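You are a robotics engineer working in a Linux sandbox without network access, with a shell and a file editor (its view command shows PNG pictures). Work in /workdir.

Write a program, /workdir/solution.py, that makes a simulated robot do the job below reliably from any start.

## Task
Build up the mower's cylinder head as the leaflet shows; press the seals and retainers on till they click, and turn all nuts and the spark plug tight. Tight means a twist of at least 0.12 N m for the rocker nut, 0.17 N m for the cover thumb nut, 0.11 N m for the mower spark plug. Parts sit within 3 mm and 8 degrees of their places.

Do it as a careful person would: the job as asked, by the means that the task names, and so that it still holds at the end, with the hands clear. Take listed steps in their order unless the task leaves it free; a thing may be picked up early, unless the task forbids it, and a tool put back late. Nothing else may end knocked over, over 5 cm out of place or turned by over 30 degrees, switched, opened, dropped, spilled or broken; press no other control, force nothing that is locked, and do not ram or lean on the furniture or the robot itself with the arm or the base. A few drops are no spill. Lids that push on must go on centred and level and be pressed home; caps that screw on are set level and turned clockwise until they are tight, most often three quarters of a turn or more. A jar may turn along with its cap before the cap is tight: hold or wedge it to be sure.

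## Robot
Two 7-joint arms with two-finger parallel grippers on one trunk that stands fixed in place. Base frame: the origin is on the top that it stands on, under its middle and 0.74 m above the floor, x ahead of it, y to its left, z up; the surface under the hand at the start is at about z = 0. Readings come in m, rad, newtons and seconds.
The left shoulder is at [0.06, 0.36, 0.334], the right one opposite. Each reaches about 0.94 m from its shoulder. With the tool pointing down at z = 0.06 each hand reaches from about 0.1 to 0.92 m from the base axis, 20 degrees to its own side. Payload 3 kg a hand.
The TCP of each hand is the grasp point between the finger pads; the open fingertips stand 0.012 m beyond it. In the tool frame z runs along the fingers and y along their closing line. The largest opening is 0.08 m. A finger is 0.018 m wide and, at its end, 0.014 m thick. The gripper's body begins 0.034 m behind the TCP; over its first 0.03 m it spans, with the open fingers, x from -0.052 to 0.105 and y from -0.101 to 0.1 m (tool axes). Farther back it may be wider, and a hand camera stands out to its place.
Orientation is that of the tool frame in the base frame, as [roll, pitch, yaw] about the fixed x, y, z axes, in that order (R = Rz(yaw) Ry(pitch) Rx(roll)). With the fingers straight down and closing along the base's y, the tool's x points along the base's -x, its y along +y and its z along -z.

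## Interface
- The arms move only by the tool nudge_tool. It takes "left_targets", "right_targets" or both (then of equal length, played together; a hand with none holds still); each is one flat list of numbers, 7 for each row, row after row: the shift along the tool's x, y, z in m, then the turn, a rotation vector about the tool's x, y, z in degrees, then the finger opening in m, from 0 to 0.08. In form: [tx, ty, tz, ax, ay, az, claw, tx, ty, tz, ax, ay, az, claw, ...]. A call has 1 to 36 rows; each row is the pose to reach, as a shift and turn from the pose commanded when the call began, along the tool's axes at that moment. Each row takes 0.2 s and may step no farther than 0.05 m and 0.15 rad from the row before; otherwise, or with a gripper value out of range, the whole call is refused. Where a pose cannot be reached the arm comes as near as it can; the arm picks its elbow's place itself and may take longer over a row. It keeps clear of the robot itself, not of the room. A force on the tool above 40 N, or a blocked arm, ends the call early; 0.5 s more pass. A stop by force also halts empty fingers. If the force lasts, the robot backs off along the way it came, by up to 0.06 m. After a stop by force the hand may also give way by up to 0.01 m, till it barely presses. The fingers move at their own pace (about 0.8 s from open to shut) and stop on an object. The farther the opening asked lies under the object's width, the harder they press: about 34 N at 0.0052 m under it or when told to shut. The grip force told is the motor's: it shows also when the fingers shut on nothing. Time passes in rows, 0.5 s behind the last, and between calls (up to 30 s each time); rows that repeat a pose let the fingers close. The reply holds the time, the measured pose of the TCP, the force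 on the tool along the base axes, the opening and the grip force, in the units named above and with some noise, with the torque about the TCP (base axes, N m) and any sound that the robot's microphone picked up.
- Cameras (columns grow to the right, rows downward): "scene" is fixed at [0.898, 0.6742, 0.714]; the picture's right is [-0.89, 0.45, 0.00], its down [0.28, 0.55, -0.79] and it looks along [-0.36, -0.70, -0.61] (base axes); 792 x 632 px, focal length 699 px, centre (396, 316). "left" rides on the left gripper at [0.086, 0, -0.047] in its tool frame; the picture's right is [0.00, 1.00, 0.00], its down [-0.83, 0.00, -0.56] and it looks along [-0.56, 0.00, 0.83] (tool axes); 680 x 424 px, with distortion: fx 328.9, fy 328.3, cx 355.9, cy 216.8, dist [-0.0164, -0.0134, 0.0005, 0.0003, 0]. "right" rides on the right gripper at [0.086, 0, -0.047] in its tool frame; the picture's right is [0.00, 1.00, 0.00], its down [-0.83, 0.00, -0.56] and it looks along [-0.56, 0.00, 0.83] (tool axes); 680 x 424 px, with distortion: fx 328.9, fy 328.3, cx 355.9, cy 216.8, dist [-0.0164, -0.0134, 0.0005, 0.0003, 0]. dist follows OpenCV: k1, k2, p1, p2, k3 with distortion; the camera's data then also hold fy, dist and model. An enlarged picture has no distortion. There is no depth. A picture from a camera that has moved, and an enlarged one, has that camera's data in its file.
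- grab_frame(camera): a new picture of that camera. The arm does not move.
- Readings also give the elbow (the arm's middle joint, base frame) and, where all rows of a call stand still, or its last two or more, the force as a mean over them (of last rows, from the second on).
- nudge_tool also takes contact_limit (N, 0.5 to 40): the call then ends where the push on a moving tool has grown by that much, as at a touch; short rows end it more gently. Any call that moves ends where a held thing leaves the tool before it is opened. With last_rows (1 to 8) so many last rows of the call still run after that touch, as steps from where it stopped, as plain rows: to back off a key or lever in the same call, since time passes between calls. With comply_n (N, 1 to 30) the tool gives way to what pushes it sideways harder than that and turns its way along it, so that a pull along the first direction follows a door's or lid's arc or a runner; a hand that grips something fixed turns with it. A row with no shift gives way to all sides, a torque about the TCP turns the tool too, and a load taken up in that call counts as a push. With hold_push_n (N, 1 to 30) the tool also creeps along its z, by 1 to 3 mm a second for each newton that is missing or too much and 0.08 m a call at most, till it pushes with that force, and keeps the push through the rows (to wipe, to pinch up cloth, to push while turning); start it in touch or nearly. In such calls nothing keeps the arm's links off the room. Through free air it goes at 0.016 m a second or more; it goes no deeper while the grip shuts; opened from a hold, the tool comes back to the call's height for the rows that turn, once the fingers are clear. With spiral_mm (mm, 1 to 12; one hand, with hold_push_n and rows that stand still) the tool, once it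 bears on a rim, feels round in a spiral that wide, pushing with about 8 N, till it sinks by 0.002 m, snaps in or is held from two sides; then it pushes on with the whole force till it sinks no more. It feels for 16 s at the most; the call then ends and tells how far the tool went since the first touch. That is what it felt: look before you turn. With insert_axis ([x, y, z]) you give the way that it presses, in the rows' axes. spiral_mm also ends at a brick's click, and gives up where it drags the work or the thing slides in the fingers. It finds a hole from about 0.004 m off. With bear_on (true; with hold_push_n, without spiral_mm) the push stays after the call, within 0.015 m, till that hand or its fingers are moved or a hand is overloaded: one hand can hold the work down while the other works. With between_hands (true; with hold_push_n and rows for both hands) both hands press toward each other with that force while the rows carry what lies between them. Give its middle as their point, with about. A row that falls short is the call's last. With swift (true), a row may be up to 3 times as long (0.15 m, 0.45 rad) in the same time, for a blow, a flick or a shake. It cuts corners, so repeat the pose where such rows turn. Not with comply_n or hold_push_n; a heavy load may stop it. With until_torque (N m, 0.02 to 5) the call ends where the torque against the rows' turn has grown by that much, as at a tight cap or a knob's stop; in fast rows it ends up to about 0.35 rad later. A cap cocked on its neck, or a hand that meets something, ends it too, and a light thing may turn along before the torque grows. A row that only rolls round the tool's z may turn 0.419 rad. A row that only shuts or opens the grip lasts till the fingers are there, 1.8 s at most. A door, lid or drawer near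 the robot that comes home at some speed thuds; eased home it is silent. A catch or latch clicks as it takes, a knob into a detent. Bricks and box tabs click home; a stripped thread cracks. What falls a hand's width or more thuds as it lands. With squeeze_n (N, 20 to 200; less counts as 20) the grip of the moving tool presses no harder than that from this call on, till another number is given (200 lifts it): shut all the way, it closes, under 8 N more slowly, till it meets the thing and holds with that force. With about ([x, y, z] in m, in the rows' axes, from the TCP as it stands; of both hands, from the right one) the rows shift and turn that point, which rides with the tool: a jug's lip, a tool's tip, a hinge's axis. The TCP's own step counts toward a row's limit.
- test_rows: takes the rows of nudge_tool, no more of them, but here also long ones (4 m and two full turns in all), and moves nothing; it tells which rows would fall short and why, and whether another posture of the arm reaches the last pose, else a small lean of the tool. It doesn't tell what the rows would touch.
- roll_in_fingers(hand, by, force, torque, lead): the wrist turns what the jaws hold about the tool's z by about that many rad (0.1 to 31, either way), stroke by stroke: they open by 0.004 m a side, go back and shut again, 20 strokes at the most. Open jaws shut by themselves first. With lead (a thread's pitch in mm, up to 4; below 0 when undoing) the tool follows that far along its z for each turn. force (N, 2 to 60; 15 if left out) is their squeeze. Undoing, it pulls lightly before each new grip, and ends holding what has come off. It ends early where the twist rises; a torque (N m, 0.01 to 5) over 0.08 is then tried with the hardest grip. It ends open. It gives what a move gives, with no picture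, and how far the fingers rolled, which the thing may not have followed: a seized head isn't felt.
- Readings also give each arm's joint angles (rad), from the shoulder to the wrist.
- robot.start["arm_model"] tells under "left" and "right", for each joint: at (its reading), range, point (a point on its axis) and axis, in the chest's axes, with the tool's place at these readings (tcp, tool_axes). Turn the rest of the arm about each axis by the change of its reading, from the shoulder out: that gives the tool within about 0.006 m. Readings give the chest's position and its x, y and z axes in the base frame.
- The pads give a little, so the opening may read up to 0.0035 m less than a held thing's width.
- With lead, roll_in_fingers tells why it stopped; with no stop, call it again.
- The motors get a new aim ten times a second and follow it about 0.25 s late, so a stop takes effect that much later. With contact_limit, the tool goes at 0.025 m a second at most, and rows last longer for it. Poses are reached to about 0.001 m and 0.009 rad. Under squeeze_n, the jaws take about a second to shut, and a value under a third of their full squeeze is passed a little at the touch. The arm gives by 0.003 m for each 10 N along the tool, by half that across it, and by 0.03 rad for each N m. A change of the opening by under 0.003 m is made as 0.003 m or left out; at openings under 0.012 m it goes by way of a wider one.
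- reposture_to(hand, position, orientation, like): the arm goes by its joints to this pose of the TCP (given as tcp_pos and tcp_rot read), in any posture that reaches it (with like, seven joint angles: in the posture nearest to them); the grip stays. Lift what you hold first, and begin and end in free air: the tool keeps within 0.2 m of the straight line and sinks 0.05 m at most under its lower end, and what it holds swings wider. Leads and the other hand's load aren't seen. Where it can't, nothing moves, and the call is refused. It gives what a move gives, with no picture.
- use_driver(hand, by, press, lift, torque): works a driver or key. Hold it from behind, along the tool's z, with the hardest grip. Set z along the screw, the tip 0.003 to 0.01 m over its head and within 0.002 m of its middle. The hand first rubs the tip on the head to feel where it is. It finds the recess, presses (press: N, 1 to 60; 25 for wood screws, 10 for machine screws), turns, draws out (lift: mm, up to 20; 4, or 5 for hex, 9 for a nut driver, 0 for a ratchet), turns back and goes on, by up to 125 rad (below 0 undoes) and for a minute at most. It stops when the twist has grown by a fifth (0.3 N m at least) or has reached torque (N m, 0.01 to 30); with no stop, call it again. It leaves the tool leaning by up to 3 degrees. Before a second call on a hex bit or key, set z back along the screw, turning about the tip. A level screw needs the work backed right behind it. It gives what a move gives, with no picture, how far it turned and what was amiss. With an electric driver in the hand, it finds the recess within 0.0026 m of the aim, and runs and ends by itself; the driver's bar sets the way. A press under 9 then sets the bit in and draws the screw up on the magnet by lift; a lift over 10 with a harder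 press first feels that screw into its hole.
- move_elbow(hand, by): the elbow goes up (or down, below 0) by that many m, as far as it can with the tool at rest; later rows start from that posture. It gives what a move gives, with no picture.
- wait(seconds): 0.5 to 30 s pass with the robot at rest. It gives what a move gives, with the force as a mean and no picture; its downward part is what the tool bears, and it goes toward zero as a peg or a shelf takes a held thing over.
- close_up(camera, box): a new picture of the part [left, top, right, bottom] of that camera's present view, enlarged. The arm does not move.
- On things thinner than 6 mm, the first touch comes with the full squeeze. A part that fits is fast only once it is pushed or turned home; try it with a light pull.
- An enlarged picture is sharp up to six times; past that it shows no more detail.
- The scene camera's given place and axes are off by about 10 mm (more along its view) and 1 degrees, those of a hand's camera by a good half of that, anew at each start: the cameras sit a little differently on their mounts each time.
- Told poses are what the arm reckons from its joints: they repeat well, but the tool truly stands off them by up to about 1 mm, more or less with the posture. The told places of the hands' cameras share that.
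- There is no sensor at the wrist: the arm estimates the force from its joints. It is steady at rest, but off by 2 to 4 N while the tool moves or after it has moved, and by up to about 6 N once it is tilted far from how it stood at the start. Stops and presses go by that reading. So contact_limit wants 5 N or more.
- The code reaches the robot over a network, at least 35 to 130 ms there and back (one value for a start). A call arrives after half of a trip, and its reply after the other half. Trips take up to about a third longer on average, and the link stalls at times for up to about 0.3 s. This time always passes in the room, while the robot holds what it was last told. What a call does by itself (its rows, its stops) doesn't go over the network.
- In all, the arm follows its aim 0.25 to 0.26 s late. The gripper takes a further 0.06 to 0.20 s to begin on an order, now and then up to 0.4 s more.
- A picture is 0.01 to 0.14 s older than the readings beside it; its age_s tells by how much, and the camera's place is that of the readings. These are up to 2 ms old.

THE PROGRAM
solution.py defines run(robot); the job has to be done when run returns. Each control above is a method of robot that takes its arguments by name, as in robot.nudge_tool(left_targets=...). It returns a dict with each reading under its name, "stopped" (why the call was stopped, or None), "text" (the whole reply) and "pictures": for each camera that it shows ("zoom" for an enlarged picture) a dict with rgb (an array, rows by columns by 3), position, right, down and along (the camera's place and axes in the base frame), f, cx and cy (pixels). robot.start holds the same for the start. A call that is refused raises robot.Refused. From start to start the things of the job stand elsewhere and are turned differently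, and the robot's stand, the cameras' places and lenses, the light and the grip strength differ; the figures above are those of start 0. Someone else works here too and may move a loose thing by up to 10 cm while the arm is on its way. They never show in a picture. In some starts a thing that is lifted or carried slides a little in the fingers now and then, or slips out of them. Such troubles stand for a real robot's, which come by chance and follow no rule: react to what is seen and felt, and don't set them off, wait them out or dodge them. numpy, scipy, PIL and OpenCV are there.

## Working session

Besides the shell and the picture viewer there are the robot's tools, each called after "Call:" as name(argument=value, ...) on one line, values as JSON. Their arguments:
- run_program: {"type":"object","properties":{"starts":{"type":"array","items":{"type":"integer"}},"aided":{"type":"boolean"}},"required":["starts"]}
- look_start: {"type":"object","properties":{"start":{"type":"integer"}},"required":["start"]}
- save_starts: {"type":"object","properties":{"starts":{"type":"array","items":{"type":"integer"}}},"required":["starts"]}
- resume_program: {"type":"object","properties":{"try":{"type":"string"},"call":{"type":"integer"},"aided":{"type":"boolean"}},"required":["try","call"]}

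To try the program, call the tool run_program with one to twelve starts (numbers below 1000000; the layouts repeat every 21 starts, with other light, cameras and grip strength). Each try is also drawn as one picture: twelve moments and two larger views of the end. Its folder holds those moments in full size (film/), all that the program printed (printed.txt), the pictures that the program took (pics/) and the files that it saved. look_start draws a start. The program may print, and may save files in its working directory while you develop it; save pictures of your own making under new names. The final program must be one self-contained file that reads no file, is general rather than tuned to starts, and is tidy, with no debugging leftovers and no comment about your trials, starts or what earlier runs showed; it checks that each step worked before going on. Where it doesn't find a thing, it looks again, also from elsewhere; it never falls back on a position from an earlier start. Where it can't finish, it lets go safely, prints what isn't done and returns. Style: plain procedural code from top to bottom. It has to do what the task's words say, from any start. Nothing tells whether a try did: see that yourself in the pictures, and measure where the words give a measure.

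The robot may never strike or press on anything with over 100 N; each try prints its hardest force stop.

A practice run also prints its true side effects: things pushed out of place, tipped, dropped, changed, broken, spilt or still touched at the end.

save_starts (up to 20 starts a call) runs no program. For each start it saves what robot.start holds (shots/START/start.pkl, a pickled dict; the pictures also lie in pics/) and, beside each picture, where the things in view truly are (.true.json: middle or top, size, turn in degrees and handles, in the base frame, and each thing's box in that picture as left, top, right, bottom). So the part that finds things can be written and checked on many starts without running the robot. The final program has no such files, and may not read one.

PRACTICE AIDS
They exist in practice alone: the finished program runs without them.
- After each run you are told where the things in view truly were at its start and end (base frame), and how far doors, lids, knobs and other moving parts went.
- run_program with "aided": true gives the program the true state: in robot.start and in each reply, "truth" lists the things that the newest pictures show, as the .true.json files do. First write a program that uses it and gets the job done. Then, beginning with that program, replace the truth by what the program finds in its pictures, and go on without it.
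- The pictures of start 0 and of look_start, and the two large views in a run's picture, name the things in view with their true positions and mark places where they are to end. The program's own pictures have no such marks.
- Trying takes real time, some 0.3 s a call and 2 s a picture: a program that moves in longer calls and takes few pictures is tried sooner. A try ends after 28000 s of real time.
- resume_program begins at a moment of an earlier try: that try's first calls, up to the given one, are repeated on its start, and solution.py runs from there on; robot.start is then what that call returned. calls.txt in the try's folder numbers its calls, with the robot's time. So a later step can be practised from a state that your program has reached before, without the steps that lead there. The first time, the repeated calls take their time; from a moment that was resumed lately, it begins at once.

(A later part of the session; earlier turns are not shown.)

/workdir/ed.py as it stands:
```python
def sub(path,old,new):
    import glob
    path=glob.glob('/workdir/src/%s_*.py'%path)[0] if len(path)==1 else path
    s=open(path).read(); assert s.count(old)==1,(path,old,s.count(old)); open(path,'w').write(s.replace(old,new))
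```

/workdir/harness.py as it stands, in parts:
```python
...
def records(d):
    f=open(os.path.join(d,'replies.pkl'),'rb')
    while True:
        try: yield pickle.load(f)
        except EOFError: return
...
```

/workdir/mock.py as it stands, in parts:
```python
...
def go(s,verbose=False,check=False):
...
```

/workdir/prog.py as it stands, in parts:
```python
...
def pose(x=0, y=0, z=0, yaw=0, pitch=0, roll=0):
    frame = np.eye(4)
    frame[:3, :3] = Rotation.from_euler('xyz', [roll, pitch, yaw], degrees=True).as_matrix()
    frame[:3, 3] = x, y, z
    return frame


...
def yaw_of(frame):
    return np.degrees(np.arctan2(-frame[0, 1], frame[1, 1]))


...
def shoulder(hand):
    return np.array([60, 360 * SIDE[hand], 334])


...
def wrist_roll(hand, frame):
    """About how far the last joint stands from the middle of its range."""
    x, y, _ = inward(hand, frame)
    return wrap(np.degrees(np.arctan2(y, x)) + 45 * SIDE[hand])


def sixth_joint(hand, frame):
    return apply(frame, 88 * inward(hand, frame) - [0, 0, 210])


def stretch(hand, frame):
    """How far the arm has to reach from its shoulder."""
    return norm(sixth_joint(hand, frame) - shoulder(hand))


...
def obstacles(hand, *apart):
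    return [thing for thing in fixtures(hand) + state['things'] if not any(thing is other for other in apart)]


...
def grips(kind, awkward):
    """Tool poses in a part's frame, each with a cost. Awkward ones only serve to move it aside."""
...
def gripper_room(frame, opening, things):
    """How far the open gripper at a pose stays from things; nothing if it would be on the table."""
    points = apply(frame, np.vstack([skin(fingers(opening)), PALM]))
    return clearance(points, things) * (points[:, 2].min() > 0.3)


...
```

```bash
cd /workdir; cat mock.py harness.py devrun.py brief.py build.py build.sh; cat src_v1/e_fetch.py | sed -n 20,60p; grep -n "def reachable" -A8 src_v1/b_motion.py
```

```text
"""dry run without vision: kinematic mock, truth layouts"""
import harness,pickle,json,glob,sys,numpy as np,time,traceback
from numpy.linalg import inv,norm
from scipy.spatial.transform import Rotation as Rot
def layout(P,s):
    T={}
    for f in glob.glob(f'shots/{s}/pics/*.true.json'):
        for t in json.load(open(f))['things']: T[(t['name'],*t['centre'][:2])]=t
    return list(T.values())
class Mock:
    class Refused(Exception): pass
    def __init__(s,P,start): s.P=P; s.start=start; s.n=0; s.clock=0; s.T={h:P.pose(*np.multiply(start[h+'_tcp_pos'],1000),*np.degrees(start[h+'_tcp_rot'])[::-1]) for h in P.HANDS}; s.w={h:80 for h in P.HANDS}; s.kind=None; s.low=[]
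    def truth(s,*a): return ''
    spin=truth
    def reply(s,**k):
        r=dict(stopped=None,heard='snap' if s.kind in('seal','retainer') and round(s.asked*1000) in (9,12) else None); r.update(k)
        for h in s.T: r.update({h+'_tcp_pos':s.T[h][:3,3]/1000,h+'_tcp_rot':Rot.from_matrix(s.T[h][:3,:3]).as_euler('xyz'),h+'_gripper_width':s.w[h]/1000,h+'_ft_force':[0,0,0],h+'_moment':[0,0,.2*(s.asked==0)],h+'_grasp_force':0})
        return r
    asked=1
    def wait(s,seconds): s.clock+=seconds; return s.reply()
    def nudge_tool(s,**k):
        P=s.P; s.n+=1; stop=None
        for h in P.HANDS:
            if h+'_targets' not in k: continue
            R=np.reshape(k[h+'_targets'],(-1,7)); assert len(R)<=36,len(R); T0=s.T[h]; last=np.eye(4); s.clock+=.6+.2*len(R)
            for r in R:
                M=P.small([*r[:3]*1000,*r[3:6]]); d=inv(last)@M; a=P.turn_of(d); last=M
                assert norm(d[:3,3])<=50 and norm(a)<=(24.006 if norm(a[:2])<1e-6 else 8.59),(d[:3,3],a); assert 0<=r[6]<=.08
                s.T[h]=T0@M; s.asked=r[6]; s.w[h]=r[6]*1000 or P.PARTS[s.kind]['width']
                if abs(P.wrist_roll(h,s.T[h]))>166: s.low.append(('roll',s.kind,round(P.wrist_roll(h,s.T[h]))))
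                if P.stretch(h,s.T[h])>703 or P.stretch(h,s.T[h])<222: s.low.append(('stretch',s.kind,round(P.stretch(h,s.T[h]))))
                if h in P.state['head'] and s.T[h][2,3]<300:
                    O=[o for o in P.obstacles(h) if not(o['kind']==s.kind and norm(o['pose'][:2,3]-s.T[h][:2,3])<70) and o['kind']!='board']
                    g=P.clearance(P.apply(s.T[h],np.vstack([P.skin(P.fingers(s.w[h]),8),P.PALM[::3]])),O) if s.check else 9
                    if g<.5: s.low.append(('hit',s.kind,tuple((s.T[h][:3,3]/10).round()*10)))
            if 'until_torque' in k: stop='torque'
            if len(R)==3 and abs(np.linalg.norm(R[0][:3])-.004)<1e-6: s.T[h]=T0
            if s.kind=='plug' and s.T[h][2,3]<82 and s.asked==0 and s.T[h][0,3]>500: s.w[h]=20.5+s.n%3
        return s.reply(stopped=stop)
def go(s,verbose=False,check=False):
    P=harness.load(); S=P.state; start=pickle.load(open(f'shots/{s}/start.pkl','rb')); m=Mock(P,start); m.check=check; ev=[]
    P.note=lambda *a: (print(m.n,round(m.clock),*[harness.fmt(x) for x in a]) if verbose else None, ev.append(a) if a[0] in('make room','put down','TROUBLE') else 0, setattr(m,'kind',a[1]) if a[0] in('make room','plan') else 0); P.seen=lambda *a:0
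    K={v:k for k,v in harness.NAMES.items()}; L=layout(P,s)
    def survey():
        g=[t for t in L if t['name']=='cork gasket'][0]; hy=HEADY[s]
        for h in P.HANDS: S['head'][h]=P.pose(415,hy,85)
        S['fixed'].append(dict(kind='leaflet',pose=P.pose(290,-50,0,0,63)))
        for t in L:
            k=K.get(t['name']); c=np.array(t['centre'])*1000
            if k in P.LOOKS:
                f=P.pose(c[0],c[1],P.LOOKS[k][1],t['yaw']-(0 if k=='rocker' else 90)); th=dict(kind=k,pose=f,sure=.9); S['things']+=[th]+P.belongings(th)
        R=sorted([np.array(t['centre'])*1000 for t in L if t['name']=='pushrod'],key=lambda c:c[1]); d=(R[1]-R[0])/norm(R[1]-R[0]); c=R[0]+49.5*d
        th=dict(kind='rack',pose=P.pose(c[0],c[1],0,np.degrees(np.arctan2(-d[0],d[1]))),sure=.9); S['things']+=[th]+P.belongings(th)
        S['things'].append(dict(kind='thumb nut',pose=P.pose(600,hy-110,0),sure=.9))
    P.survey=survey; P.scan=lambda s:0; P.picture=lambda h,p=None:dict(tool=P.tcp(h),hand=h); P.fit=lambda shots,kind,g,*a,**k:(g,.9); P.in_view=lambda *a:True; P.painted=lambda *a:1; P.raise_elbow=lambda h:0
    m.grab_frame=lambda camera:m.reply()
    t=time.process_time(); P.run(m); print(s,'calls',m.n,'clock',round(m.clock),'cpu',round(time.process_time()-t),[[harness.fmt(x) for x in e] for e in ev],sorted(set(m.low))[:12])
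HEADY={}
for s in range(20):
    L=layout(None,s); HEADY[s]=140 if s==15 else 40 if s in (1,2,3,5,7) else -60
if __name__=='__main__':
    for s in sys.argv[2:]:
        try: go(int(s),'v' in sys.argv[1],'c' in sys.argv[1])
        except Exception: traceback.print_exc()
"""Development only: wraps the robot so that replies are logged, and replays such logs."""
import pickle, time, cv2, numpy as np, importlib.util, sys, os, traceback
def load(path='/workdir/prog.py'):
    spec=importlib.util.spec_from_file_location('prog',path); m=importlib.util.module_from_spec(spec); spec.loader.exec_module(m); return m
def pack(r):
    r=dict(r)
    if r.get('pictures'):
        r['pictures']={k:dict(p,rgb=cv2.imencode('.png',np.ascontiguousarray(p['rgb']))[1]) for k,p in r['pictures'].items()}
    return r
def unpack(r):
    r=dict(r)
    if r.get('pictures'): r['pictures']={k:dict(p,rgb=cv2.imdecode(p['rgb'],1)) for k,p in r['pictures'].items()}
    return r
class Logged:
    def __init__(s,robot):
        s._r=robot; s.start=robot.start; s.Refused=robot.Refused; s._f=open('replies.pkl','wb'); s.n=0; s.clock=0; s.last=robot.start
        pickle.dump(('start',{},pack(robot.start)),s._f)
    def __getattr__(s,name):
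        def f(**kw):
            try: r=getattr(s._r,name)(**kw)
            except s.Refused as e:
                pickle.dump((name,kw,{'refused':str(e)}),s._f); s._f.flush(); raise
            s.n+=1; s.clock=r.get('clock',s.clock); s.last=r
            pickle.dump((name,kw,pack(r)),s._f); s._f.flush(); return r
        return f
def records(d):
    f=open(os.path.join(d,'replies.pkl'),'rb')
    while True:
        try: yield pickle.load(f)
        except EOFError: return
class End(BaseException): pass
class Replay:
    class Refused(Exception): pass
    def __init__(s,d):
        s._it=records(d); s.start=unpack(next(s._it)[2]); s.n=0; s.clock=0; s.last=s.start
    def __getattr__(s,name):
        def f(**kw):
            try: n,k,r=next(s._it)
            except StopIteration: raise End('log ends')
            if n!=name: raise End(f'diverged at call {s.n+1}: log has {n}, program asks {name}')
            if 'refused' in r: raise s.Refused(r['refused'])
            s.n+=1; s.clock=r.get('clock',s.clock); s.last=unpack(r); return s.last
        return f
def overlay(P,shot,kind,frame,others=(),text='',k=1):
    im=cv2.resize(np.ascontiguousarray(shot['rgb'][:,:,::-1]),None,fx=k,fy=k,interpolation=cv2.INTER_CUBIC) if k!=1 else np.ascontiguousarray(shot['rgb'][:,:,::-1])
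    pts,al,w=P.outline(shot,kind,frame,others)
    if len(pts):
        px,n=P.drawn(shot,frame,pts,al); off,tr=P.nearest_edges(shot,px,n,2.5)
        for a,o,t in zip(px,off,tr): cv2.circle(im,tuple(int(round(q)) for q in (a+.5)*k-.5),2,(0,255,0) if t>0 and abs(o)<2 else (0,0,255),-1)
    cv2.putText(im,text,(4,22),0,0.75,(0,255,255),2)
    return im
def mont(ims,cols,path,sc=1):
    ims=[cv2.resize(i,None,fx=sc,fy=sc,interpolation=cv2.INTER_AREA) for i in ims]
    h=max(i.shape[0] for i in ims); w=max(i.shape[1] for i in ims)
    M=np.zeros((-(-len(ims)//cols)*h,cols*w,3),np.uint8)
    for k,i in enumerate(ims): M[k//cols*h:k//cols*h+i.shape[0],k%cols*w:k%cols*w+i.shape[1]]=i
    cv2.imwrite(path,M)
NAMES={'seal':'stem seal','spring':'valve spring','retainer':'spring retainer','plate':'guide plate','rocker':'rocker arm','rocker nut':'rocker nut','pushrod':'pushrod','gasket':'cork gasket','cover':'rocker cover','thumb nut':'cover thumb nut','plug':'spark plug'}
def _truth(s,kind,every=False):
    return [([round(c*1000) for c in t['centre']],t['yaw'],t['tilt'],[round(c*1000) for c in t['foot_top_z']]) for t in s.last.get('truth') or [] if NAMES[kind] in t['name'] and (every or t['centre'][2]>.06)]
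Logged.truth=_truth; Replay.truth=_truth
def _spin(s,kind,axis):
    T=[t for t in s.truth(kind) if np.hypot(*(np.array(t[0][:2])-axis[:2,3]))<6]
    return f'{T[0][1]:.0f}/{T[0][3][0]}' if T else '-'
Logged.spin=_spin; Replay.spin=_spin
def fmt(x):
    if isinstance(x,np.ndarray): return '['+' '.join(f'{v:.1f}' for v in x.ravel())+']'
    if isinstance(x,(float,np.floating)): return f'{x:.2f}'
    if isinstance(x,list) and x and isinstance(x[0],(float,np.floating)): return '['+' '.join(f'{v:.2f}' for v in x)+']'
    return str(x)
def attach(P,robot,log='log.txt',fits='fits.pkl'):
    f=open(log,'w'); g=open(fits,'wb'); t0=time.time()
    def note(*a): f.write(f'{robot.n:4d} {robot.clock:6.0f} {time.time()-t0:5.0f} '+' '.join(fmt(x) for x in a)+'\n'); f.flush()
    def seen(tag,shot,kind,frame,match,others,guess,extra=''):
        note(tag,kind,match,frame[:3,3]-guess[:3,3],extra)
        pickle.dump(dict(tag=tag,kind=kind,frame=frame,match=match,guess=guess,others=[dict(kind=o['kind'],pose=o['pose']) for o in others],mount=dict(P.state['mount']),head=dict(P.state['head']),tint=dict(P.state['table_tint']),shot={k:v for k,v in shot.items() if k in('hand','wide','opening','tool','call','f','fy','cx','cy','dist')}),g); g.flush()
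    P.note=note; P.seen=seen
def fits(P,d):
    """the logged fits of a run, with their pictures"""
    F=[]; g=open(os.path.join(d,'fits.pkl'),'rb')
    while True:
        try: F.append(pickle.load(g))
        except EOFError: break
    want={f['shot']['call'] for f in F}; pics={}; n=0
    for name,kw,r in records(d):
        if name=='start' or 'refused' in r: continue
        n+=1
        if n in want: pics[n]=list(r['pictures'].values())[0]['rgb']
    for f in F: f['png']=pics[f['shot']['call']]; f['dir']=d
    return F
def shot_of(P,f):
    s=dict(f['shot']); s['rgb']=cv2.imdecode(f['png'],1); s['smooth']=cv2.GaussianBlur(s['rgb'].astype(np.float32),(0,0),1.); P.state['mount']=dict(f['mount']); P.state['head']=f['head']; P.state['table_tint']=f.get('tint',{}); return s
import sys; sys.path.insert(0,'/workdir')
import harness, shutil
def run(robot):
    shutil.copy('/workdir/prog.py','prog.py'); P=harness.load('prog.py'); robot=harness.Logged(robot); harness.attach(P,robot); P.run(robot)
import sys,re
def brief(d,lo=0,hi=1e9,full=False):
    out=''
    for l in open(d+'/log.txt'):
        n,c,w,t=l.rstrip().split(None,3); n=int(n); a=t.split()
        if not lo<=n<=hi: continue
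        if a[0]=='STEP': out+=f'\n{n} {c}s {" ".join(a[1:-4])}:'; continue
        f=re.findall(r'-?\d+\.\d+',t)
        if a[0] in('scan','plan','both','hover','touch'): 
            if full: out+=f' |{t}'
            continue
        if a[0] in('above','before'): out+=f' {a[0][0]}{f[0][1:] if f[0]!="1.00" else 1}'+(f'({",".join(f[1:4])})' if max(abs(float(x)) for x in f[1:4])>1.5 else '')
        elif a[0] in('in','seated'): out+=f' {"h" if a[0]=="in" else "S"}{f[0][1:]}'+(f'({",".join(f[1:4])})' if max(abs(float(x)) for x in f[1:4])>.9 else '')+(f'<{",".join(f[4:7])}>' if len(f)>6 and max(abs(float(x)) for x in f[4:7])>1.9 else '')
        elif a[0]=='shut': out+=f' w{float(f[0]):.1f}'
        elif a[0]=='lowered': out+=f' v{float(f[0]):.1f}'
        elif a[0]=='spiral': out+=f' @{float(f[0]):.1f}({f[1]},{f[2]})'
        elif a[0]=='pressed': out+=f' P{a[1][0]}{f[0]}/{float(f[3]):.0f}N'
        elif a[0]=='twist': out+=f' t{f[0].replace("0.",".")}'
        elif a[0]=='pull': out+=f' pull{a[1][0]}{f[2]}'
        elif a[0]=='!':
            if 'it sank and bears' not in t and t.strip()!='! nudge_tool snap None': out+=f' [!{n} {t[13:110]}]'
        elif a[0]=='DONE': out+=' ok'
        else: out+=f' [{n} {t[:230]}]'
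    print('==',d,out)
if __name__=='__main__':
    ds=[a for a in sys.argv[1:] if '_' in a]; r=[int(a) for a in sys.argv[1:] if a.isdigit()]
    for d in ds: brief(d if d.startswith('runs') else 'runs/'+d,*r,full='-f' in sys.argv)
import glob,re,shutil
text='\n\n\n'.join(open(f).read().strip('\n') for f in sorted(glob.glob('src/[a-z]_*.py')))+'\n'
open('prog.py','w').write(text)
open('final.py','w').write(''.join(l for l in text.splitlines(True) if '#dev' not in l))
#!/bin/sh
cd /workdir; python3 build.py; cp devrun.py solution.py; python3 -m pyflakes final.py 2>/dev/null; python3 -c "import prog, final"
TURNED = ('plate', 'rocker', 'gasket', 'cover')  # parts whose turn about the vertical matters
PLUG_TILT = 35  # the hand leans away from the cover while it holds the plug


def grips(kind, awkward):
    """Tool poses in a part's frame, each with a cost. Awkward ones only serve to move it aside."""
    height = PARTS[kind]['grip']
    if kind == 'gasket':
        return [(tool(54 * strip, along, height, 90 * s), abs(along) / 4 + 2 * (strip != s))
                for strip in BOTH for s in BOTH for along in ((0, 12, -12, 24, -24) if awkward else (0,))]
    yaws = (0, 180) if kind in ('plate', 'rocker') else range(-180, 180, 10)
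    if kind == 'plate' and not awkward:
        return [(tool(4, 0, height, yaw), 0) for yaw in yaws]  # off the middle, to pass the posts
    if kind == 'cover' and not awkward:
        return [(tool(z=height, yaw=yaw), abs(abs(yaw) - 90) / 10) for yaw in yaws]
    if not awkward:
        return [(tool(z=height, yaw=yaw, tilt=PLUG_TILT * (kind == 'plug')), 0) for yaw in yaws]
    return [(tool(z=height - 7 + rise, yaw=yaw, tilt=tilt) @ pose(aside, 0, -7), abs(tilt) / 8 + abs(aside) + rise)
            for yaw in yaws for tilt in (0, 15, -15, 30, -30, 45) for aside in (0, 4, -4) for rise in (0, 2, 4)]


def gripper_room(frame, opening, things):
    """How far the open gripper at a pose stays from things; nothing if it would be on the table."""
    points = apply(frame, np.vstack([skin(fingers(opening)), PALM]))
    return clearance(points, things) * (points[:, 2].min() > 1)


def plan_grip(hand, thing, awkward=False, apart=()):
    """The best way to take a thing: the tool's pose in its frame and the opening, or None."""
    kind, frame = thing['kind'], thing['pose']
    others = [other for other in obstacles(hand, thing, *apart)
              if (distance(other, thing) < 320 or other['kind'] == 'leaflet')
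              and not (other['kind'] == 'board' and kind == 'gasket')]
    options = [(cost + abs(wrist_roll(hand, frame @ grip)) / 60, grip) for grip, cost in grips(kind, awkward)
               if reachable(hand, frame @ grip)]
    best, least = None, np.inf
    for cost, grip in sorted(options, key=lambda option: option[0]):
        for margin, extra in ((13, 0), (7, 3)):
            if cost + extra < least:
                opening = PARTS[kind]['width'] + margin
                gap = gripper_room(frame @ grip, opening, others)
84:def reachable(hand, frame):
85-    return abs(wrist_roll(hand, frame)) < 145 and stretch(hand, frame) < 785
86-
87-
88-def travel(hand, goal, opening=None, height=230):
89-    """Goes up, across in front of the leaflet and down to a pose."""
90-    start = tcp(hand)
91-    way = [raised(start, max(0, height - start[2, 3])), raised(goal, max(0, height - goal[2, 3]))]
92-    if norm(place_of(goal)[:2] - place_of(start)[:2]) > 100 and min(way[0][2, 3], way[1][2, 3]) < 320:
```

```bash
cd /workdir; cat > t6.py <<'E'
import mock,harness,numpy as np,sys
from numpy.linalg import norm
orig=harness.load
def load():
    P=orig(); pg=P.plan_grip
    def plan(hand,thing,awkward=False,apart=()):
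        r=pg(hand,thing,awkward,apart)
        if thing['kind']=='gasket' and r is None and not apart and not P.state.get('dbg'):
            P.state['dbg']=1
            print('gasket',thing['pose'][:3,3],P.yaw_of(thing['pose']),[(t['kind'],t['pose'][:2,3].round()) for t in P.state['things']])
            others=[o for o in P.obstacles(hand,thing) if o['kind']!='board']
            for g,c in P.grips('gasket',0):
                f=thing['pose']@g
                if c<3 or (c in(15,17,25,27)):
                    print(c,f[:3,3].round(),round(P.yaw_of(f)),'roll',round(P.wrist_roll(hand,f)),'str',round(P.stretch(hand,f)),'fold',round(norm((P.sixth_joint(hand,f)-P.shoulder(hand))[:2])),[(o['kind'],round(P.gripper_room(f,24,[o]),1)) for o in others if P.gripper_room(f,24,[o])<10])
        return r
    P.plan_grip=plan; return P
harness.load=load
for s in sys.argv[1:]: mock.go(int(s))
E
python3 t6.py 1 2 3
```

```text
gasket [ 408. -306.   16.] 6.000000000000001 [('gasket', array([ 408., -306.])), ('board', array([ 408., -306.])), ('cover', array([ 567., -257.])), ('thumb nut', array([ 620., -108.])), ('rack', array([384., 336.])), ('plug', array([375., 379.])), ('thumb nut', array([600., -70.]))]
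0.0 [ 462. -300.   28.] 96 roll 43 str 332 fold 318 [('cover', np.float64(0.0))]
15.0 [ 465. -300.   26.] 96 roll 43 str 387 fold 379 [('cover', np.float64(0.0))]
25.0 [ 467. -300.   24.] 96 roll 43 str 428 fold 420 [('cover', np.float64(0.0))]
2.0 [ 462. -300.   28.] -84 roll -137 str 332 fold 318 [('cover', np.float64(0.0))]
17.0 [ 465. -300.   26.] -84 roll -137 str 387 fold 379 [('cover', np.float64(0.0))]
27.0 [ 467. -300.   24.] -84 roll -137 str 428 fold 420 [('cover', np.float64(0.0))]
15.0 [ 463. -288.   27.] -84 roll -139 str 368 fold 359 [('cover', np.float64(0.0))]
15.0 [ 465. -312.   27.] -84 roll -136 str 368 fold 358 [('cover', np.float64(0.0))]
2.0 [ 354. -312.   28.] 96 roll 42 str 231 fold 210 []
17.0 [ 351. -312.   26.] 96 roll 39 str 201 fold 156 []
27.0 [ 349. -312.   24.] 96 roll 34 str 200 fold 126 []
15.0 [ 351. -300.   27.] 96 roll 37 str 209 fold 174 []
15.0 [ 353. -324.   27.] 96 roll 44 str 208 fold 173 []
0.0 [ 354. -312.   28.] -84 roll -138 str 231 fold 210 []
15.0 [ 351. -312.   26.] -84 roll -141 str 201 fold 156 []
25.0 [ 349. -312.   24.] -84 roll -146 str 200 fold 126 []
The cylinder head is built up.
1 calls 358 clock 881 cpu 3 [['make room', 'cover', 'right'], ['put down', 'cover', '[605.0 -385.0 0.0]']] []
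gasket [ 422. -308.   16.] 9.999999999999998 [('gasket', array([ 422., -308.])), ('board', array([ 422., -308.])), ('cover', array([ 597., -269.])), ('thumb nut', array([618., -30.])), ('rack', array([253., 295.])), ('plug', array([271., 335.])), ('thumb nut', array([600., -70.]))]
0.0 [ 475. -299.   28.] 100 roll 47 str 345 fold 332 [('cover', np.float64(0.0))]
15.0 [ 478. -298.   26.] 100 roll 46 str 401 fold 392 [('cover', np.float64(0.0))]
25.0 [ 480. -298.   24.] 100 roll 46 str 441 fold 434 [('cover', np.float64(0.0))]
2.0 [ 475. -299.   28.] -80 roll -133 str 345 fold 332 [('cover', np.float64(0.0))]
17.0 [ 478. -298.   26.] -80 roll -134 str 401 fold 392 [('cover', np.float64(0.0))]
27.0 [ 480. -298.   24.] -80 roll -134 str 441 fold 434 [('cover', np.float64(0.0))]
15.0 [ 475. -286.   27.] -80 roll -135 str 381 fold 371 [('cover', np.float64(0.0))]
15.0 [ 479. -310.   27.] -80 roll -132 str 382 fold 372 [('cover', np.float64(0.0))]
2.0 [ 369. -317.   28.] 100 roll 47 str 243 fold 224 []
17.0 [ 366. -318.   26.] 100 roll 48 str 212 fold 169 []
27.0 [ 364. -318.   24.] 100 roll 51 str 209 fold 138 []
15.0 [ 365. -306.   27.] 100 roll 45 str 219 fold 186 []
15.0 [ 369. -330.   27.] 100 roll 51 str 220 fold 187 []
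0.0 [ 369. -317.   28.] -80 roll -133 str 243 fold 224 []
15.0 [ 366. -318.   26.] -80 roll -132 str 212 fold 169 []
25.0 [ 364. -318.   24.] -80 roll -129 str 209 fold 138 []
The cylinder head is built up.
2 calls 382 clock 932 cpu 17 [['make room', 'spring', 'left'], ['put down', 'spring', '[455.0 190.0 0.0]'], ['make room', 'rocker nut', 'left'], ['put down', 'rocker nut', '[380.0 265.0 0.0]'], ['make room', 'cover', 'right'], ['put down', 'cover', '[605.0 190.0 0.0]']] []
gasket [ 410. -270.   16.] -0.0 [('gasket', array([ 410., -270.])), ('board', array([ 410., -270.])), ('cover', array([ 585., -260.])), ('thumb nut', array([548., -67.])), ('rack', array([372., 329.])), ('plug', array([380., 372.])), ('thumb nut', array([600., -70.]))]
0.0 [ 464. -270.   28.] 90 roll 32 str 340 fold 326 [('cover', np.float64(0.0))]
15.0 [ 467. -270.   26.] 90 roll 35 str 394 fold 385 [('cover', np.float64(0.0))]
25.0 [ 469. -270.   24.] 90 roll 36 str 434 fold 426 [('cover', np.float64(0.0))]
2.0 [ 464. -270.   28.] -90 roll -148 str 340 fold 326 [('cover', np.float64(0.0))]
17.0 [ 467. -270.   26.] -90 roll -145 str 394 fold 385 [('cover', np.float64(0.0))]
27.0 [ 469. -270.   24.] -90 roll -144 str 434 fold 426 [('cover', np.float64(0.0))]
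15.0 [ 466. -258.   27.] -90 roll -147 str 377 fold 367 [('cover', np.float64(0.0))]
15.0 [ 466. -282.   27.] -90 roll -144 str 373 fold 363 [('cover', np.float64(0.0))]
2.0 [ 356. -270.   28.] 90 roll 28 str 241 fold 221 [('leaflet', np.float64(0.0))]
17.0 [ 353. -270.   26.] 90 roll 18 str 211 fold 170 [('leaflet', np.float64(0.0))]
27.0 [ 351. -270.   24.] 90 roll 0 str 208 fold 148 [('leaflet', np.float64(0.0))]
15.0 [ 354. -258.   27.] 90 roll 20 str 222 fold 190 [('leaflet', np.float64(0.0))]
15.0 [ 354. -282.   27.] 90 roll 25 str 215 fold 182 [('leaflet', np.float64(1.9))]
0.0 [ 356. -270.   28.] -90 roll -152 str 241 fold 221 [('leaflet', np.float64(0.0))]
15.0 [ 353. -270.   26.] -90 roll -162 str 211 fold 170 [('leaflet', np.float64(0.0))]
25.0 [ 351. -270.   24.] -90 roll -180 str 208 fold 148 [('leaflet', np.float64(0.0))]
The cylinder head is built up.
3 calls 361 clock 899 cpu 5 [['make room', 'cover', 'right'], ['put down', 'cover', '[605.0 -385.0 0.0]']] []
```

```bash
cd /workdir; ls runs; cat swiv.py; cat kin.py | head -40; cat > t7.py <<'E'
import harness,glob,numpy as np,sys
from numpy.linalg import norm
P=harness.load()
for d in sorted(glob.glob('runs/0[12]*')):
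    best={}
    try:
      n=0
      for name,kw,r in harness.records(d):
        n+=1
        if 'refused' in r: continue
        for h in P.HANDS:
            T=P.pose(*np.multiply(r[h+'_tcp_pos'],1000),*np.degrees(r[h+'_tcp_rot'])[::-1])
            f=norm((P.sixth_joint(h,T)-P.shoulder(h))[:2])
            if f<best.get(h,(999,))[0]: best[h]=(round(f),round(P.stretch(h,T)),n,T[:3,3].round(),np.round(r[h+'_joint angles'],2))
    except Exception as e: continue
    for h in best:
        if best[h][0]<260: print(d,h,*best[h])
E
python3 t7.py; python3 -c "
import pickle
s=pickle.load(open('shots/1/start.pkl','rb'))
for j in s['arm_model']['right']['joints']: print(j)"
```

```text
002_start0
003_start0
004_start0
005_start0
006_start0
007_start0
008_start0
009_start0
010_start0
011_start0
012_start0
013_start0
014_start0
015_start0
015_start1
015_start2
015_start3
015_start4
015_start5
016_start0
017_start0
018_start0
019_start2
019_start5
019_start7
019_start9
020_start1
020_start2
020_start5
020_start9
021_start1
021_start22
021_start43
021_start64
022_start1
022_start43
import harness,sys,numpy as np
from numpy.linalg import inv,norm
P=harness.load()
for d in sys.argv[1:]:
    n=0; o={'left':[],'right':[]}
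    for nm,kw,r in harness.records('runs/'+d):
        if nm=='start' or 'refused' in r: continue
        n+=1
        if nm!='nudge_tool': continue
        h='left' if 'left_targets' in kw else 'right'
        T=P.pose(*np.multiply(r[h+'_tcp_pos'],1000),*np.degrees(r[h+'_tcp_rot'])[::-1]); el=np.array(r[h+'_elbow'])*1000-P.shoulder(h)
        a=P.apply(T,[0,0,-210])-P.shoulder(h); a/=norm(a); side=np.cross([0,0,1],a); side/=norm(side); up=np.cross(a,side)
        o[h].append((n,round(np.degrees(np.arctan2(el@side,el@up))),round(el[2]+334)))
    for h in o:
        A=np.array(o[h]); k=max(1,len(A)//22); print(d,h,'low',A[:,2].min(),' '.join('%d:%d'%tuple(max(A[i:i+k],key=lambda x:abs(x[1]))[:2]) for i in range(0,len(A),k)))
import harness,sys,numpy as np,pickle
from numpy.linalg import inv,norm
P=harness.load()
st=pickle.load(open('shots/0/start.pkl','rb'))
D=[]
for d in sys.argv[1:]:
    for nm,kw,r in harness.records('runs/'+d):
        if nm!='nudge_tool' or 'refused' in r: continue
        h='left' if 'left_targets' in kw else 'right'
        T=P.pose(*np.multiply(r[h+'_tcp_pos'],1000),*np.degrees(r[h+'_tcp_rot'])[::-1]); D.append((h,T,np.degrees(r[h+'_joint angles']),np.array(r[h+'_elbow'])*1000))
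for hh in (0,75,150,225,300):
    e=[]
    for h,T,q,el in D:
        l=P.apply(inv(T),P.shoulder(h)+[0,0,hh]); e.append(P.wrap(np.degrees(np.arctan2(l[1],l[0]))+45*P.SIDE[h]-(q[6]+45)*P.SIDE[h]))
    e=np.array(e); print(hh,np.percentile(e,[0,1,10,50,90,99,100]).round())
e=np.array([P.wrap(P.wrist_roll(h,T)-(q[6]+45)*P.SIDE[h]) for h,T,q,el in D]); print('old',np.percentile(e,[0,1,10,50,90,99,100]).round())
Q=np.array([q for h,T,q,el in D if h=='left']); print(Q.min(0).round(),Q.max(0).round())
B=sorted(zip(abs(e),range(len(e))))[::-1]
for a,i in B[:400:40]:
    h,T,q,el=D[i]; print(h,round(e[i]),T[:3,3].round(),round(P.yaw_of(T)),round(np.degrees(np.arccos(-T[2,2]))),q.round())Traceback (most recent call last):
  File "<string>", line 4, in <module>
    for j in s['arm_model']['right']['joints']: print(j)
             ~~~~~~~~~~~~~~~~~~~~~~~^^^^^^^^^^
KeyError: 'joints'
```

```bash
cd /workdir; python3 -c "
import pickle
s=pickle.load(open('shots/1/start.pkl','rb'))
print(s['arm_model']['right'])"; grep -h -A8 "STEP gasket" runs/02[012]*/log.txt | grep -E "plan|shut|make|TROU" | head -20; cat > t7.py <<'E'
import harness,glob,numpy as np,sys
from numpy.linalg import norm
P=harness.load()
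for d in sorted(glob.glob('runs/019*')+glob.glob('runs/02*')):
    best={}
    n=0
    for name,kw,r in harness.records(d):
        n+=1
        if 'refused' in r: continue
        for h in P.HANDS:
            T=P.pose(*np.multiply(r[h+'_tcp_pos'],1000),*np.degrees(r[h+'_tcp_rot'])[::-1])
            f=norm((P.sixth_joint(h,T)-P.shoulder(h))[:2])
            if f<best.get(h,(999,))[0]: best[h]=(round(f),round(P.stretch(h,T)),n,T[:3,3].round(),np.round(r[h+'_joint angles'],2))
    for h in best: print(d,h,*best[h])
E
python3 t7.py
```

```text
{'at': [0.08063, 0.05969, 0.04119, 1.84708, -0.00332, 1.2329, 0.11798], 'range': [[-2.86234, 2.86234], [-1.72788, 1.72788], [-2.86234, 2.86234], [0.10472, 3.03687], [-2.86234, 2.86234], [-0.57596, 3.12414], [-3.64774, 2.07694]], 'point': [[0.06, -0.36, 0.0], [0.06, -0.36, 0.0], [0.0788, -0.3585, 0.3155], [0.1605, -0.3485, 0.3106], [0.5474, -0.301, 0.2618], [0.5474, -0.301, 0.2618], [0.6349, -0.2903, 0.155]], 'axis': [[0.0, 0.0, 1.0], [-0.0805, 0.9968, 0.0], [0.0595, 0.0048, 0.9982], [-0.1215, 0.9926, 0.0025], [0.937, 0.1155, -0.3297], [-0.1226, 0.9925, -0.0007], [0.0021, -0.0005, -1.0]], 'slides': [False, False, False, False, False, False, False], 'tcp': [0.6351, -0.2903, 0.055], 'tool_axes': [[-1.0, -0.0049, -0.0021], [-0.0049, 1.0, -0.0005], [0.0021, -0.0005, -1.0]]}
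 471    746  1178 plan gasket -83.46 23.90
 479    759  1194 shut gasket 10.90 35.80 [-0.4 0.1 -0.5]
 475    741  1197 plan gasket 107.72 23.90
 483    753  1213 shut gasket 0.00 32.20 [0.2 0.2 -42.7]
 483    753  1213 TROUBLE the gasket is not in the hand [([280, -284, 18], 108.0, 0, [16, 20])]
 143    268   365 TROUBLE the left arm did not get to its place
 148    272   370 TROUBLE the left arm did not get to its place
 153    276   375 TROUBLE the left arm did not get to its place
 158    281   381 TROUBLE the left arm did not get to its place
 163    285   385 TROUBLE the left arm did not get to its place
 168    289   389 TROUBLE the left arm did not get to its place
 167    282   394 TROUBLE the left arm did not get to its place
 172    286   400 TROUBLE the left arm did not get to its place
 177    290   405 TROUBLE the left arm did not get to its place
 182    295   411 TROUBLE the left arm did not get to its place
 187    299   415 TROUBLE the left arm did not get to its place
 192    304   421 TROUBLE the left arm did not get to its place
 162    282   414 TROUBLE the left arm did not get to its place
 167    286   419 TROUBLE the left arm did not get to its place
 172    291   424 TROUBLE the left arm did not get to its placeTraceback (most recent call last):
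  File "/workdir/t7.py", line 11, in <module>
    T=P.pose(*np.multiply(r[h+'_tcp_pos'],1000),*np.degrees(r[h+'_tcp_rot'])[::-1])
                          ~^^^^^^^^^^^^^^
KeyError: 'left_tcp_pos'
```

```bash
cd /workdir; sed -i "s/if 'refused' in r: continue/if 'left_tcp_pos' not in r or 'right_tcp_pos' not in r: continue/" t7.py; python3 t7.py; grep -A8 "STEP gasket" runs/02[012]*/log.txt | grep -E "plan|shut" | head -20
```

```text
runs/019_start2 left 262 296 45 [285. 250. 248.] [ 0.02 -0.56  0.32  2.78  0.29  1.39  0.13]
runs/019_start2 right 308 376 48 [ 450. -429.  339.] [ 0.01 -0.48 -0.18  2.53 -0.09  1.09 -0.1 ]
runs/019_start5 left 309 377 48 [450. 430. 339.] [-0.18 -0.47  0.    2.52  0.    1.09 -0.18]
runs/019_start5 right 308 376 45 [ 450. -430.  340.] [-0.04 -0.48 -0.12  2.53 -0.06  1.09 -0.12]
runs/019_start7 left 308 377 49 [450. 429. 341.] [-0.27 -0.47  0.09  2.52  0.04  1.09 -0.21]
runs/019_start7 right 308 376 42 [ 450. -430.  340.] [-0.04 -0.48 -0.12  2.53 -0.06  1.09 -0.12]
runs/019_start9 left 309 378 48 [451. 430. 341.] [-0.04 -0.47 -0.13  2.52 -0.07  1.09 -0.12]
runs/019_start9 right 291 354 1 [ 439. -348.  326.] [ 0.03 -0.52  0.    2.6   0.    1.06  0.03]
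runs/020_start1 left 240 241 249 [387. 327. 148.] [-0.04 -0.28  0.18  2.95  0.04  0.47 -0.78]
runs/020_start1 right 210 230 478 [ 354. -312.   29.] [ 0.11  0.23 -0.1   2.95 -0.53 -0.04  2.01]
runs/020_start2 left 157 194 399 [270. 289. 230.] [-1.89  1.4   2.19  3.01 -0.92  1.61  0.28]
runs/020_start2 right 306 375 60 [ 449. -430.  340.] [-0.17 -0.48 -0.01  2.53 -0.01  1.08 -0.17]
runs/020_start5 left 159 181 451 [300. 326. 209.] [-0.75 -1.53  1.16  3.03  1.11  1.56 -1.47]
runs/020_start5 right 306 375 350 [ 449. -430.  340.] [-0.34 -0.48  0.15  2.53  0.08  1.08 -0.24]
runs/020_start9 left 282 283 285 [396. 210. 149.] [-0.06 -0.18  0.52  2.82  0.16  0.5  -0.94]
runs/020_start9 right 198 203 511 [ 331. -268.   80.] [ 1.41 -0.14 -1.31  3.02 -0.7   0.2  -1.08]
runs/021_start1 left 309 376 28 [451. 430. 339.] [-0.02 -0.47 -0.15  2.53 -0.07  1.08 -0.12]
runs/021_start1 right 307 375 28 [ 449. -429.  340.] [-0.24 -0.48  0.06  2.53  0.04  1.09 -0.2 ]
runs/021_start22 left 308 375 5 [450. 429. 339.] [-0.04 -0.48 -0.12  2.53 -0.06  1.08 -0.12]
runs/021_start22 right 308 376 212 [ 450. -430.  340.] [-0.21 -0.47  0.03  2.53  0.01  1.09 -0.19]
runs/021_start43 left 309 377 5 [450. 430. 340.] [-0.04 -0.47 -0.12  2.52 -0.06  1.09 -0.13]
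runs/021_start43 right 308 376 56 [ 449. -430.  340.] [-0.2  -0.47  0.02  2.53  0.01  1.09 -0.19]
runs/021_start64 left 307 376 28 [449. 430. 342.] [-0.03 -0.48 -0.13  2.53 -0.07  1.09 -0.11]
runs/021_start64 right 307 375 2 [ 449. -430.  340.] [-0.06 -0.48 -0.11  2.53 -0.06  1.09 -0.13]
runs/022_start1 left 307 375 554 [450. 431. 339.] [-0.18 -0.48  0.    2.53  0.    1.08 -0.19]
runs/022_start1 right 209 219 57 [ 354. -312.   58.] [-0.33  0.09  0.35  2.99 -0.51  0.07  1.97]
runs/022_start43 left 308 375 612 [450. 431. 339.] [-0.21 -0.47  0.02  2.53  0.01  1.08 -0.2 ]
runs/022_start43 right 208 229 59 [ 354. -311.   30.] [ 0.13  0.23 -0.12  2.96 -0.56 -0.06  2.03]
runs/020_start1/log.txt- 471    746  1178 plan gasket -83.46 23.90
runs/020_start1/log.txt- 479    759  1194 shut gasket 10.90 35.80 [-0.4 0.1 -0.5]
runs/020_start9/log.txt- 475    741  1197 plan gasket 107.72 23.90
runs/020_start9/log.txt- 483    753  1213 shut gasket 0.00 32.20 [0.2 0.2 -42.7]
runs/022_start1/log.txt-  53     83   111 plan gasket -83.36 23.90
runs/022_start1/log.txt-  61     97   125 shut gasket 10.90 36.00 [-0.3 0.0 -0.1]
runs/022_start43/log.txt-  53     88   117 plan gasket -83.71 23.90
runs/022_start43/log.txt-  61    102   132 shut gasket 10.70 27.50 [-0.3 0.2 -1.0]
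```

```bash
cd /workdir; python3 - <<'E'
from ed import sub
sub('b','and fold > 230','and fold > 220')
E
cat > brief.py <<'E'
import sys,re
def brief(d,lo=0,hi=1e9,full=False):
    out=''; last=None
    for l in open(d+'/log.txt'):
        n,c,w,t=l.rstrip().split(None,3); n=int(n); a=t.split()
        if not lo<=n<=hi: continue
        if a[0]=='stroke': last=a[2] if len(a)>2 else ''; continue
        if last is not None and a[0]!='!': out+=f' run:{last}'; last=None
        if a[0]=='STEP': out+=f'\n{n} {c}s {" ".join(a[1:-4])}:'; continue
        f=re.findall(r'-?\d+\.\d+',t)
        if a[0] in('scan','plan','both','hover','touch'): 
            if full: out+=f' |{t}'
            continue
        if a[0] in('above','before'): out+=f' {a[0][0]}{f[0][1:] if f[0]!="1.00" else 1}'+(f'({",".join(f[1:4])})' if max(abs(float(x)) for x in f[1:4])>1.5 else '')
        elif a[0] in('in','seated'): out+=f' {"h" if a[0]=="in" else "S"}{f[0][1:]}'+(f'({",".join(f[1:4])})' if max(abs(float(x)) for x in f[1:4])>1.4 else '')+(f'<{",".join(f[4:7])}>' if len(f)>6 and max(abs(float(x)) for x in f[4:7])>2.4 else '')+(f'c{f[7]}' if len(f)>7 and float(f[7])<.5 else '')
        elif a[0]=='shut': out+=f' w{float(f[0]):.1f}'
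        elif a[0]=='lowered': out+=f' {"v" if a[1]=="feel" else "@"}{float(f[2]):.1f}'+(f'({f[0]},{f[1]})' if max(abs(float(x)) for x in f[:2])>1.2 else '')
        elif a[0]=='pressed': out+=f' P{a[1][0]}{f[0]}/{float(f[3]):.0f}N'
        elif a[0]=='pull': out+=f' pull{f[0]}/{float(f[3]):.0f}N'
        elif a[0]=='resists': out+=f' R{a[1][0]}{a[2]}'
        elif a[0]=='flats': out+=f' F{min(map(float,f)):.1f}-{float(f[-1]):.1f}x{len(f)} {a[-1]}'
        elif a[0]=='!':
            if 'it sank and bears' not in t and t.strip()!='! nudge_tool snap None' and 'twist' not in t and 'torque' not in t: out+=f' [!{n} {t[13:110]}]'
        elif a[0]=='DONE': out+=' ok'
        elif a[0] in('head','calibrated','leaflet'): out+=f' {a[0][:3]}{f[-1]}'
        else: out+=f' [{n} {t[:230]}]'
    print('==',d,out)
if __name__=='__main__':
    ds=[a for a in sys.argv[1:] if '_' in a]; r=[int(a) for a in sys.argv[1:] if a.isdigit()]
    for d in ds: brief(d if d.startswith('runs') else 'runs/'+d,*r,full='-f' in sys.argv)
E
./build.sh; python3 mock.py - 2 9 15
```

```text
The cylinder head is built up.
2 calls 373 clock 916 cpu 14 [['make room', 'spring', 'left'], ['put down', 'spring', '[455.0 190.0 0.0]'], ['make room', 'rocker nut', 'left'], ['put down', 'rocker nut', '[380.0 265.0 0.0]']] []
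The cylinder head is built up.
9 calls 349 clock 881 cpu 4 [] []
The cylinder head is built up.
15 calls 358 clock 878 cpu 3 [['make room', 'cover', 'right'], ['put down', 'cover', '[605.0 -285.0 0.0]']] [('stretch', 'pushrod', 221), ('stretch', 'pushrod', 222)]
```

Call:
run_program(starts=[2,9,5,15], aided=true)

```text
start 2: the program ran to its end; ended at 1244 s after 628 calls; force stops 0; side effects: none; picture: runs/023_start2/film.png
truly, at the start (base frame, m): valve spring middle [0.556, 0.104, 0.015], turned 85.0 degrees; pushrod middle [0.232, 0.25, 0.055], turned 65.0 degrees; rocker arm middle [0.642, 0.314, 0.01], turned 90.0 degrees; valve spring middle [0.45, 0.162, 0.015], turned 82.0 degrees; pushrod middle [0.25, 0.289, 0.055], turned 65.0 degrees; rocker arm middle [0.548, 0.332, 0.01], turned 80.0 degrees; guide plate middle [0.639, 0.048, 0.01], turned 111.0 degrees; cork gasket middle [0.422, -0.308, 0.018], turned 100.0 degrees; rocker cover middle [0.597, -0.269, 0.049], turned 104.0 degrees; stem seal middle [0.641, 0.181, 0.006], turned 99.0 degrees; spring retainer middle [0.496, 0.154, 0.005], turned 126.0 degrees; rocker nut middle [0.342, 0.274, 0.008], turned 108.0 degrees; cover thumb nut middle [0.618, -0.03, 0.016], turned 109.0 degrees; stem seal middle [0.546, 0.182, 0.006], turned 92.0 degrees; spring retainer middle [0.535, 0.274, 0.005], turned 67.0 degrees; rocker nut middle [0.514, 0.378, 0.008], turned 51.0 degrees
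truly, at the end (base frame, m): cork gasket middle [0.415, 0.041, 0.087], turned -90.0 degrees; rocker cover middle [0.416, 0.041, 0.137], turned 90.0 degrees; cover thumb nut middle [0.415, 0.12, 0.109], turned 81.0 degrees; cover thumb nut middle [0.415, -0.04, 0.109], turned 75.0 degrees; mower spark plug middle [0.509, 0.04, 0.084], turned 105.0 degrees; ribbed board middle [0.422, -0.308, 0.008], turned 100.0 degrees; drilled block middle [0.253, 0.297, 0.018], turned 65.0 degrees
The cylinder head is built up.

start 9: the program ran to its end; ended at 1165 s after 591 calls; force stops 0; side effects: none; picture: runs/023_start9/film.png
truly, at the start (base frame, m): valve spring middle [0.569, 0.092, 0.015], turned 90.0 degrees; pushrod middle [0.416, 0.173, 0.055], turned 118.0 degrees; rocker arm middle [0.545, 0.233, 0.01], turned 72.0 degrees; valve spring middle [0.655, 0.052, 0.015], turned 67.0 degrees; pushrod middle [0.396, 0.21, 0.055], turned 118.0 degrees; rocker arm middle [0.638, 0.248, 0.01], turned 75.0 degrees; guide plate middle [0.567, -0.003, 0.01], turned 108.0 degrees; cork gasket middle [0.28, -0.284, 0.018], turned 108.0 degrees; rocker cover middle [0.581, -0.405, 0.049], turned 92.0 degrees; stem seal middle [0.528, 0.166, 0.006], turned 102.0 degrees; spring retainer middle [0.477, 0.063, 0.005], turned 96.0 degrees; rocker nut middle [0.565, 0.131, 0.008], turned 71.0 degrees; cover thumb nut middle [0.56, -0.142, 0.016], turned 50.0 degrees; stem seal middle [0.635, 0.115, 0.006], turned 77.0 degrees; spring retainer middle [0.376, 0.08, 0.005], turned 51.0 degrees; rocker nut middle [0.459, 0.325, 0.008], turned 71.0 degrees
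truly, at the end (base frame, m): cork gasket middle [0.415, -0.06, 0.087], turned 90.0 degrees; rocker cover middle [0.416, -0.059, 0.137], turned 90.0 degrees; cover thumb nut middle [0.415, 0.02, 0.109], turned 114.0 degrees; cover thumb nut middle [0.415, -0.14, 0.109], turned 39.0 degrees; mower spark plug middle [0.509, -0.06, 0.084], turned -160.0 degrees; drilled block middle [0.391, 0.218, 0.018], turned 118.0 degrees; ribbed board middle [0.28, -0.284, 0.008], turned 108.0 degrees
The cylinder head is built up.

start 5: the program ran to its end; ended at 1486 s after 737 calls; force stops 0; side effects: none; picture: runs/023_start5/film.png
truly, at the start (base frame, m): valve spring middle [0.623, 0.067, 0.015], turned 84.0 degrees; pushrod middle [0.308, 0.287, 0.055], turned 111.0 degrees; rocker arm middle [0.537, 0.326, 0.01], turned 83.0 degrees; valve spring middle [0.557, 0.249, 0.015], turned 98.0 degrees; pushrod middle [0.293, 0.326, 0.055], turned 111.0 degrees; rocker arm middle [0.602, 0.37, 0.01], turned 94.0 degrees; guide plate middle [0.597, -0.024, 0.01], turned 78.0 degrees; cork gasket middle [0.407, -0.235, 0.018], turned 77.0 degrees; rocker cover middle [0.584, -0.302, 0.049], turned 78.0 degrees; stem seal middle [0.489, 0.148, 0.006], turned 61.0 degrees; spring retainer middle [0.601, 0.119, 0.005], turned 122.0 degrees; rocker nut middle [0.498, 0.246, 0.008], turned 69.0 degrees; cover thumb nut middle [0.62, -0.136, 0.016], turned 105.0 degrees; stem seal middle [0.618, 0.224, 0.006], turned 80.0 degrees; spring retainer middle [0.563, 0.192, 0.005], turned 97.0 degrees; rocker nut middle [0.479, 0.428, 0.008], turned 105.0 degrees
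truly, at the end (base frame, m): cork gasket middle [0.415, 0.04, 0.087], turned 90.0 degrees; rocker cover middle [0.415, 0.041, 0.137], turned 90.0 degrees; cover thumb nut middle [0.415, 0.12, 0.109], turned -145.0 degrees; mower spark plug middle [0.509, 0.04, 0.084], turned 170.0 degrees; drilled block middle [0.288, 0.333, 0.018], turned 111.0 degrees; ribbed board middle [0.407, -0.235, 0.008], turned 77.0 degrees
seal: the seal is not in the hand
plug: the thread of the plug does not take
The cylinder head is built up.

start 15: the program ran to its end; ended at 1295 s after 629 calls; force stops 0; side effects: none; picture: runs/023_start15/film.png
truly, at the start (base frame, m): valve spring middle [0.518, 0.257, 0.015], turned 110.0 degrees; pushrod middle [0.315, 0.389, 0.055], turned 117.0 degrees; rocker arm middle [0.601, 0.416, 0.01], turned 98.0 degrees; valve spring middle [0.548, 0.316, 0.015], turned 87.0 degrees; pushrod middle [0.296, 0.426, 0.055], turned 117.0 degrees; rocker arm middle [0.563, 0.542, 0.01], turned 115.0 degrees; guide plate middle [0.61, 0.228, 0.01], turned 105.0 degrees; cork gasket middle [0.41, -0.17, 0.018], turned 90.0 degrees; rocker cover middle [0.579, -0.212, 0.049], turned 72.0 degrees; stem seal middle [0.586, 0.32, 0.006], turned 99.0 degrees; spring retainer middle [0.414, 0.3, 0.005], turned 102.0 degrees; rocker nut middle [0.58, 0.362, 0.008], turned 115.0 degrees; cover thumb nut middle [0.596, 0.104, 0.016], turned 67.0 degrees; stem seal middle [0.534, 0.422, 0.006], turned 72.0 degrees; spring retainer middle [0.51, 0.372, 0.005], turned 62.0 degrees; rocker nut middle [0.437, 0.532, 0.008], turned 127.0 degrees
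truly, at the end (base frame, m): cork gasket middle [0.414, 0.14, 0.087], turned 90.0 degrees; rocker cover middle [0.416, 0.141, 0.137], turned 90.0 degrees; cover thumb nut middle [0.415, 0.22, 0.109], turned 21.0 degrees; cover thumb nut middle [0.415, 0.06, 0.109], turned 38.0 degrees; mower spark plug middle [0.509, 0.14, 0.084], turned 147.0 degrees; drilled block middle [0.288, 0.435, 0.018], turned 117.0 degrees; ribbed board middle [0.41, -0.17, 0.008], turned 90.0 degrees
plug: the plug does not go down onto its place
The cylinder head is built up.
```

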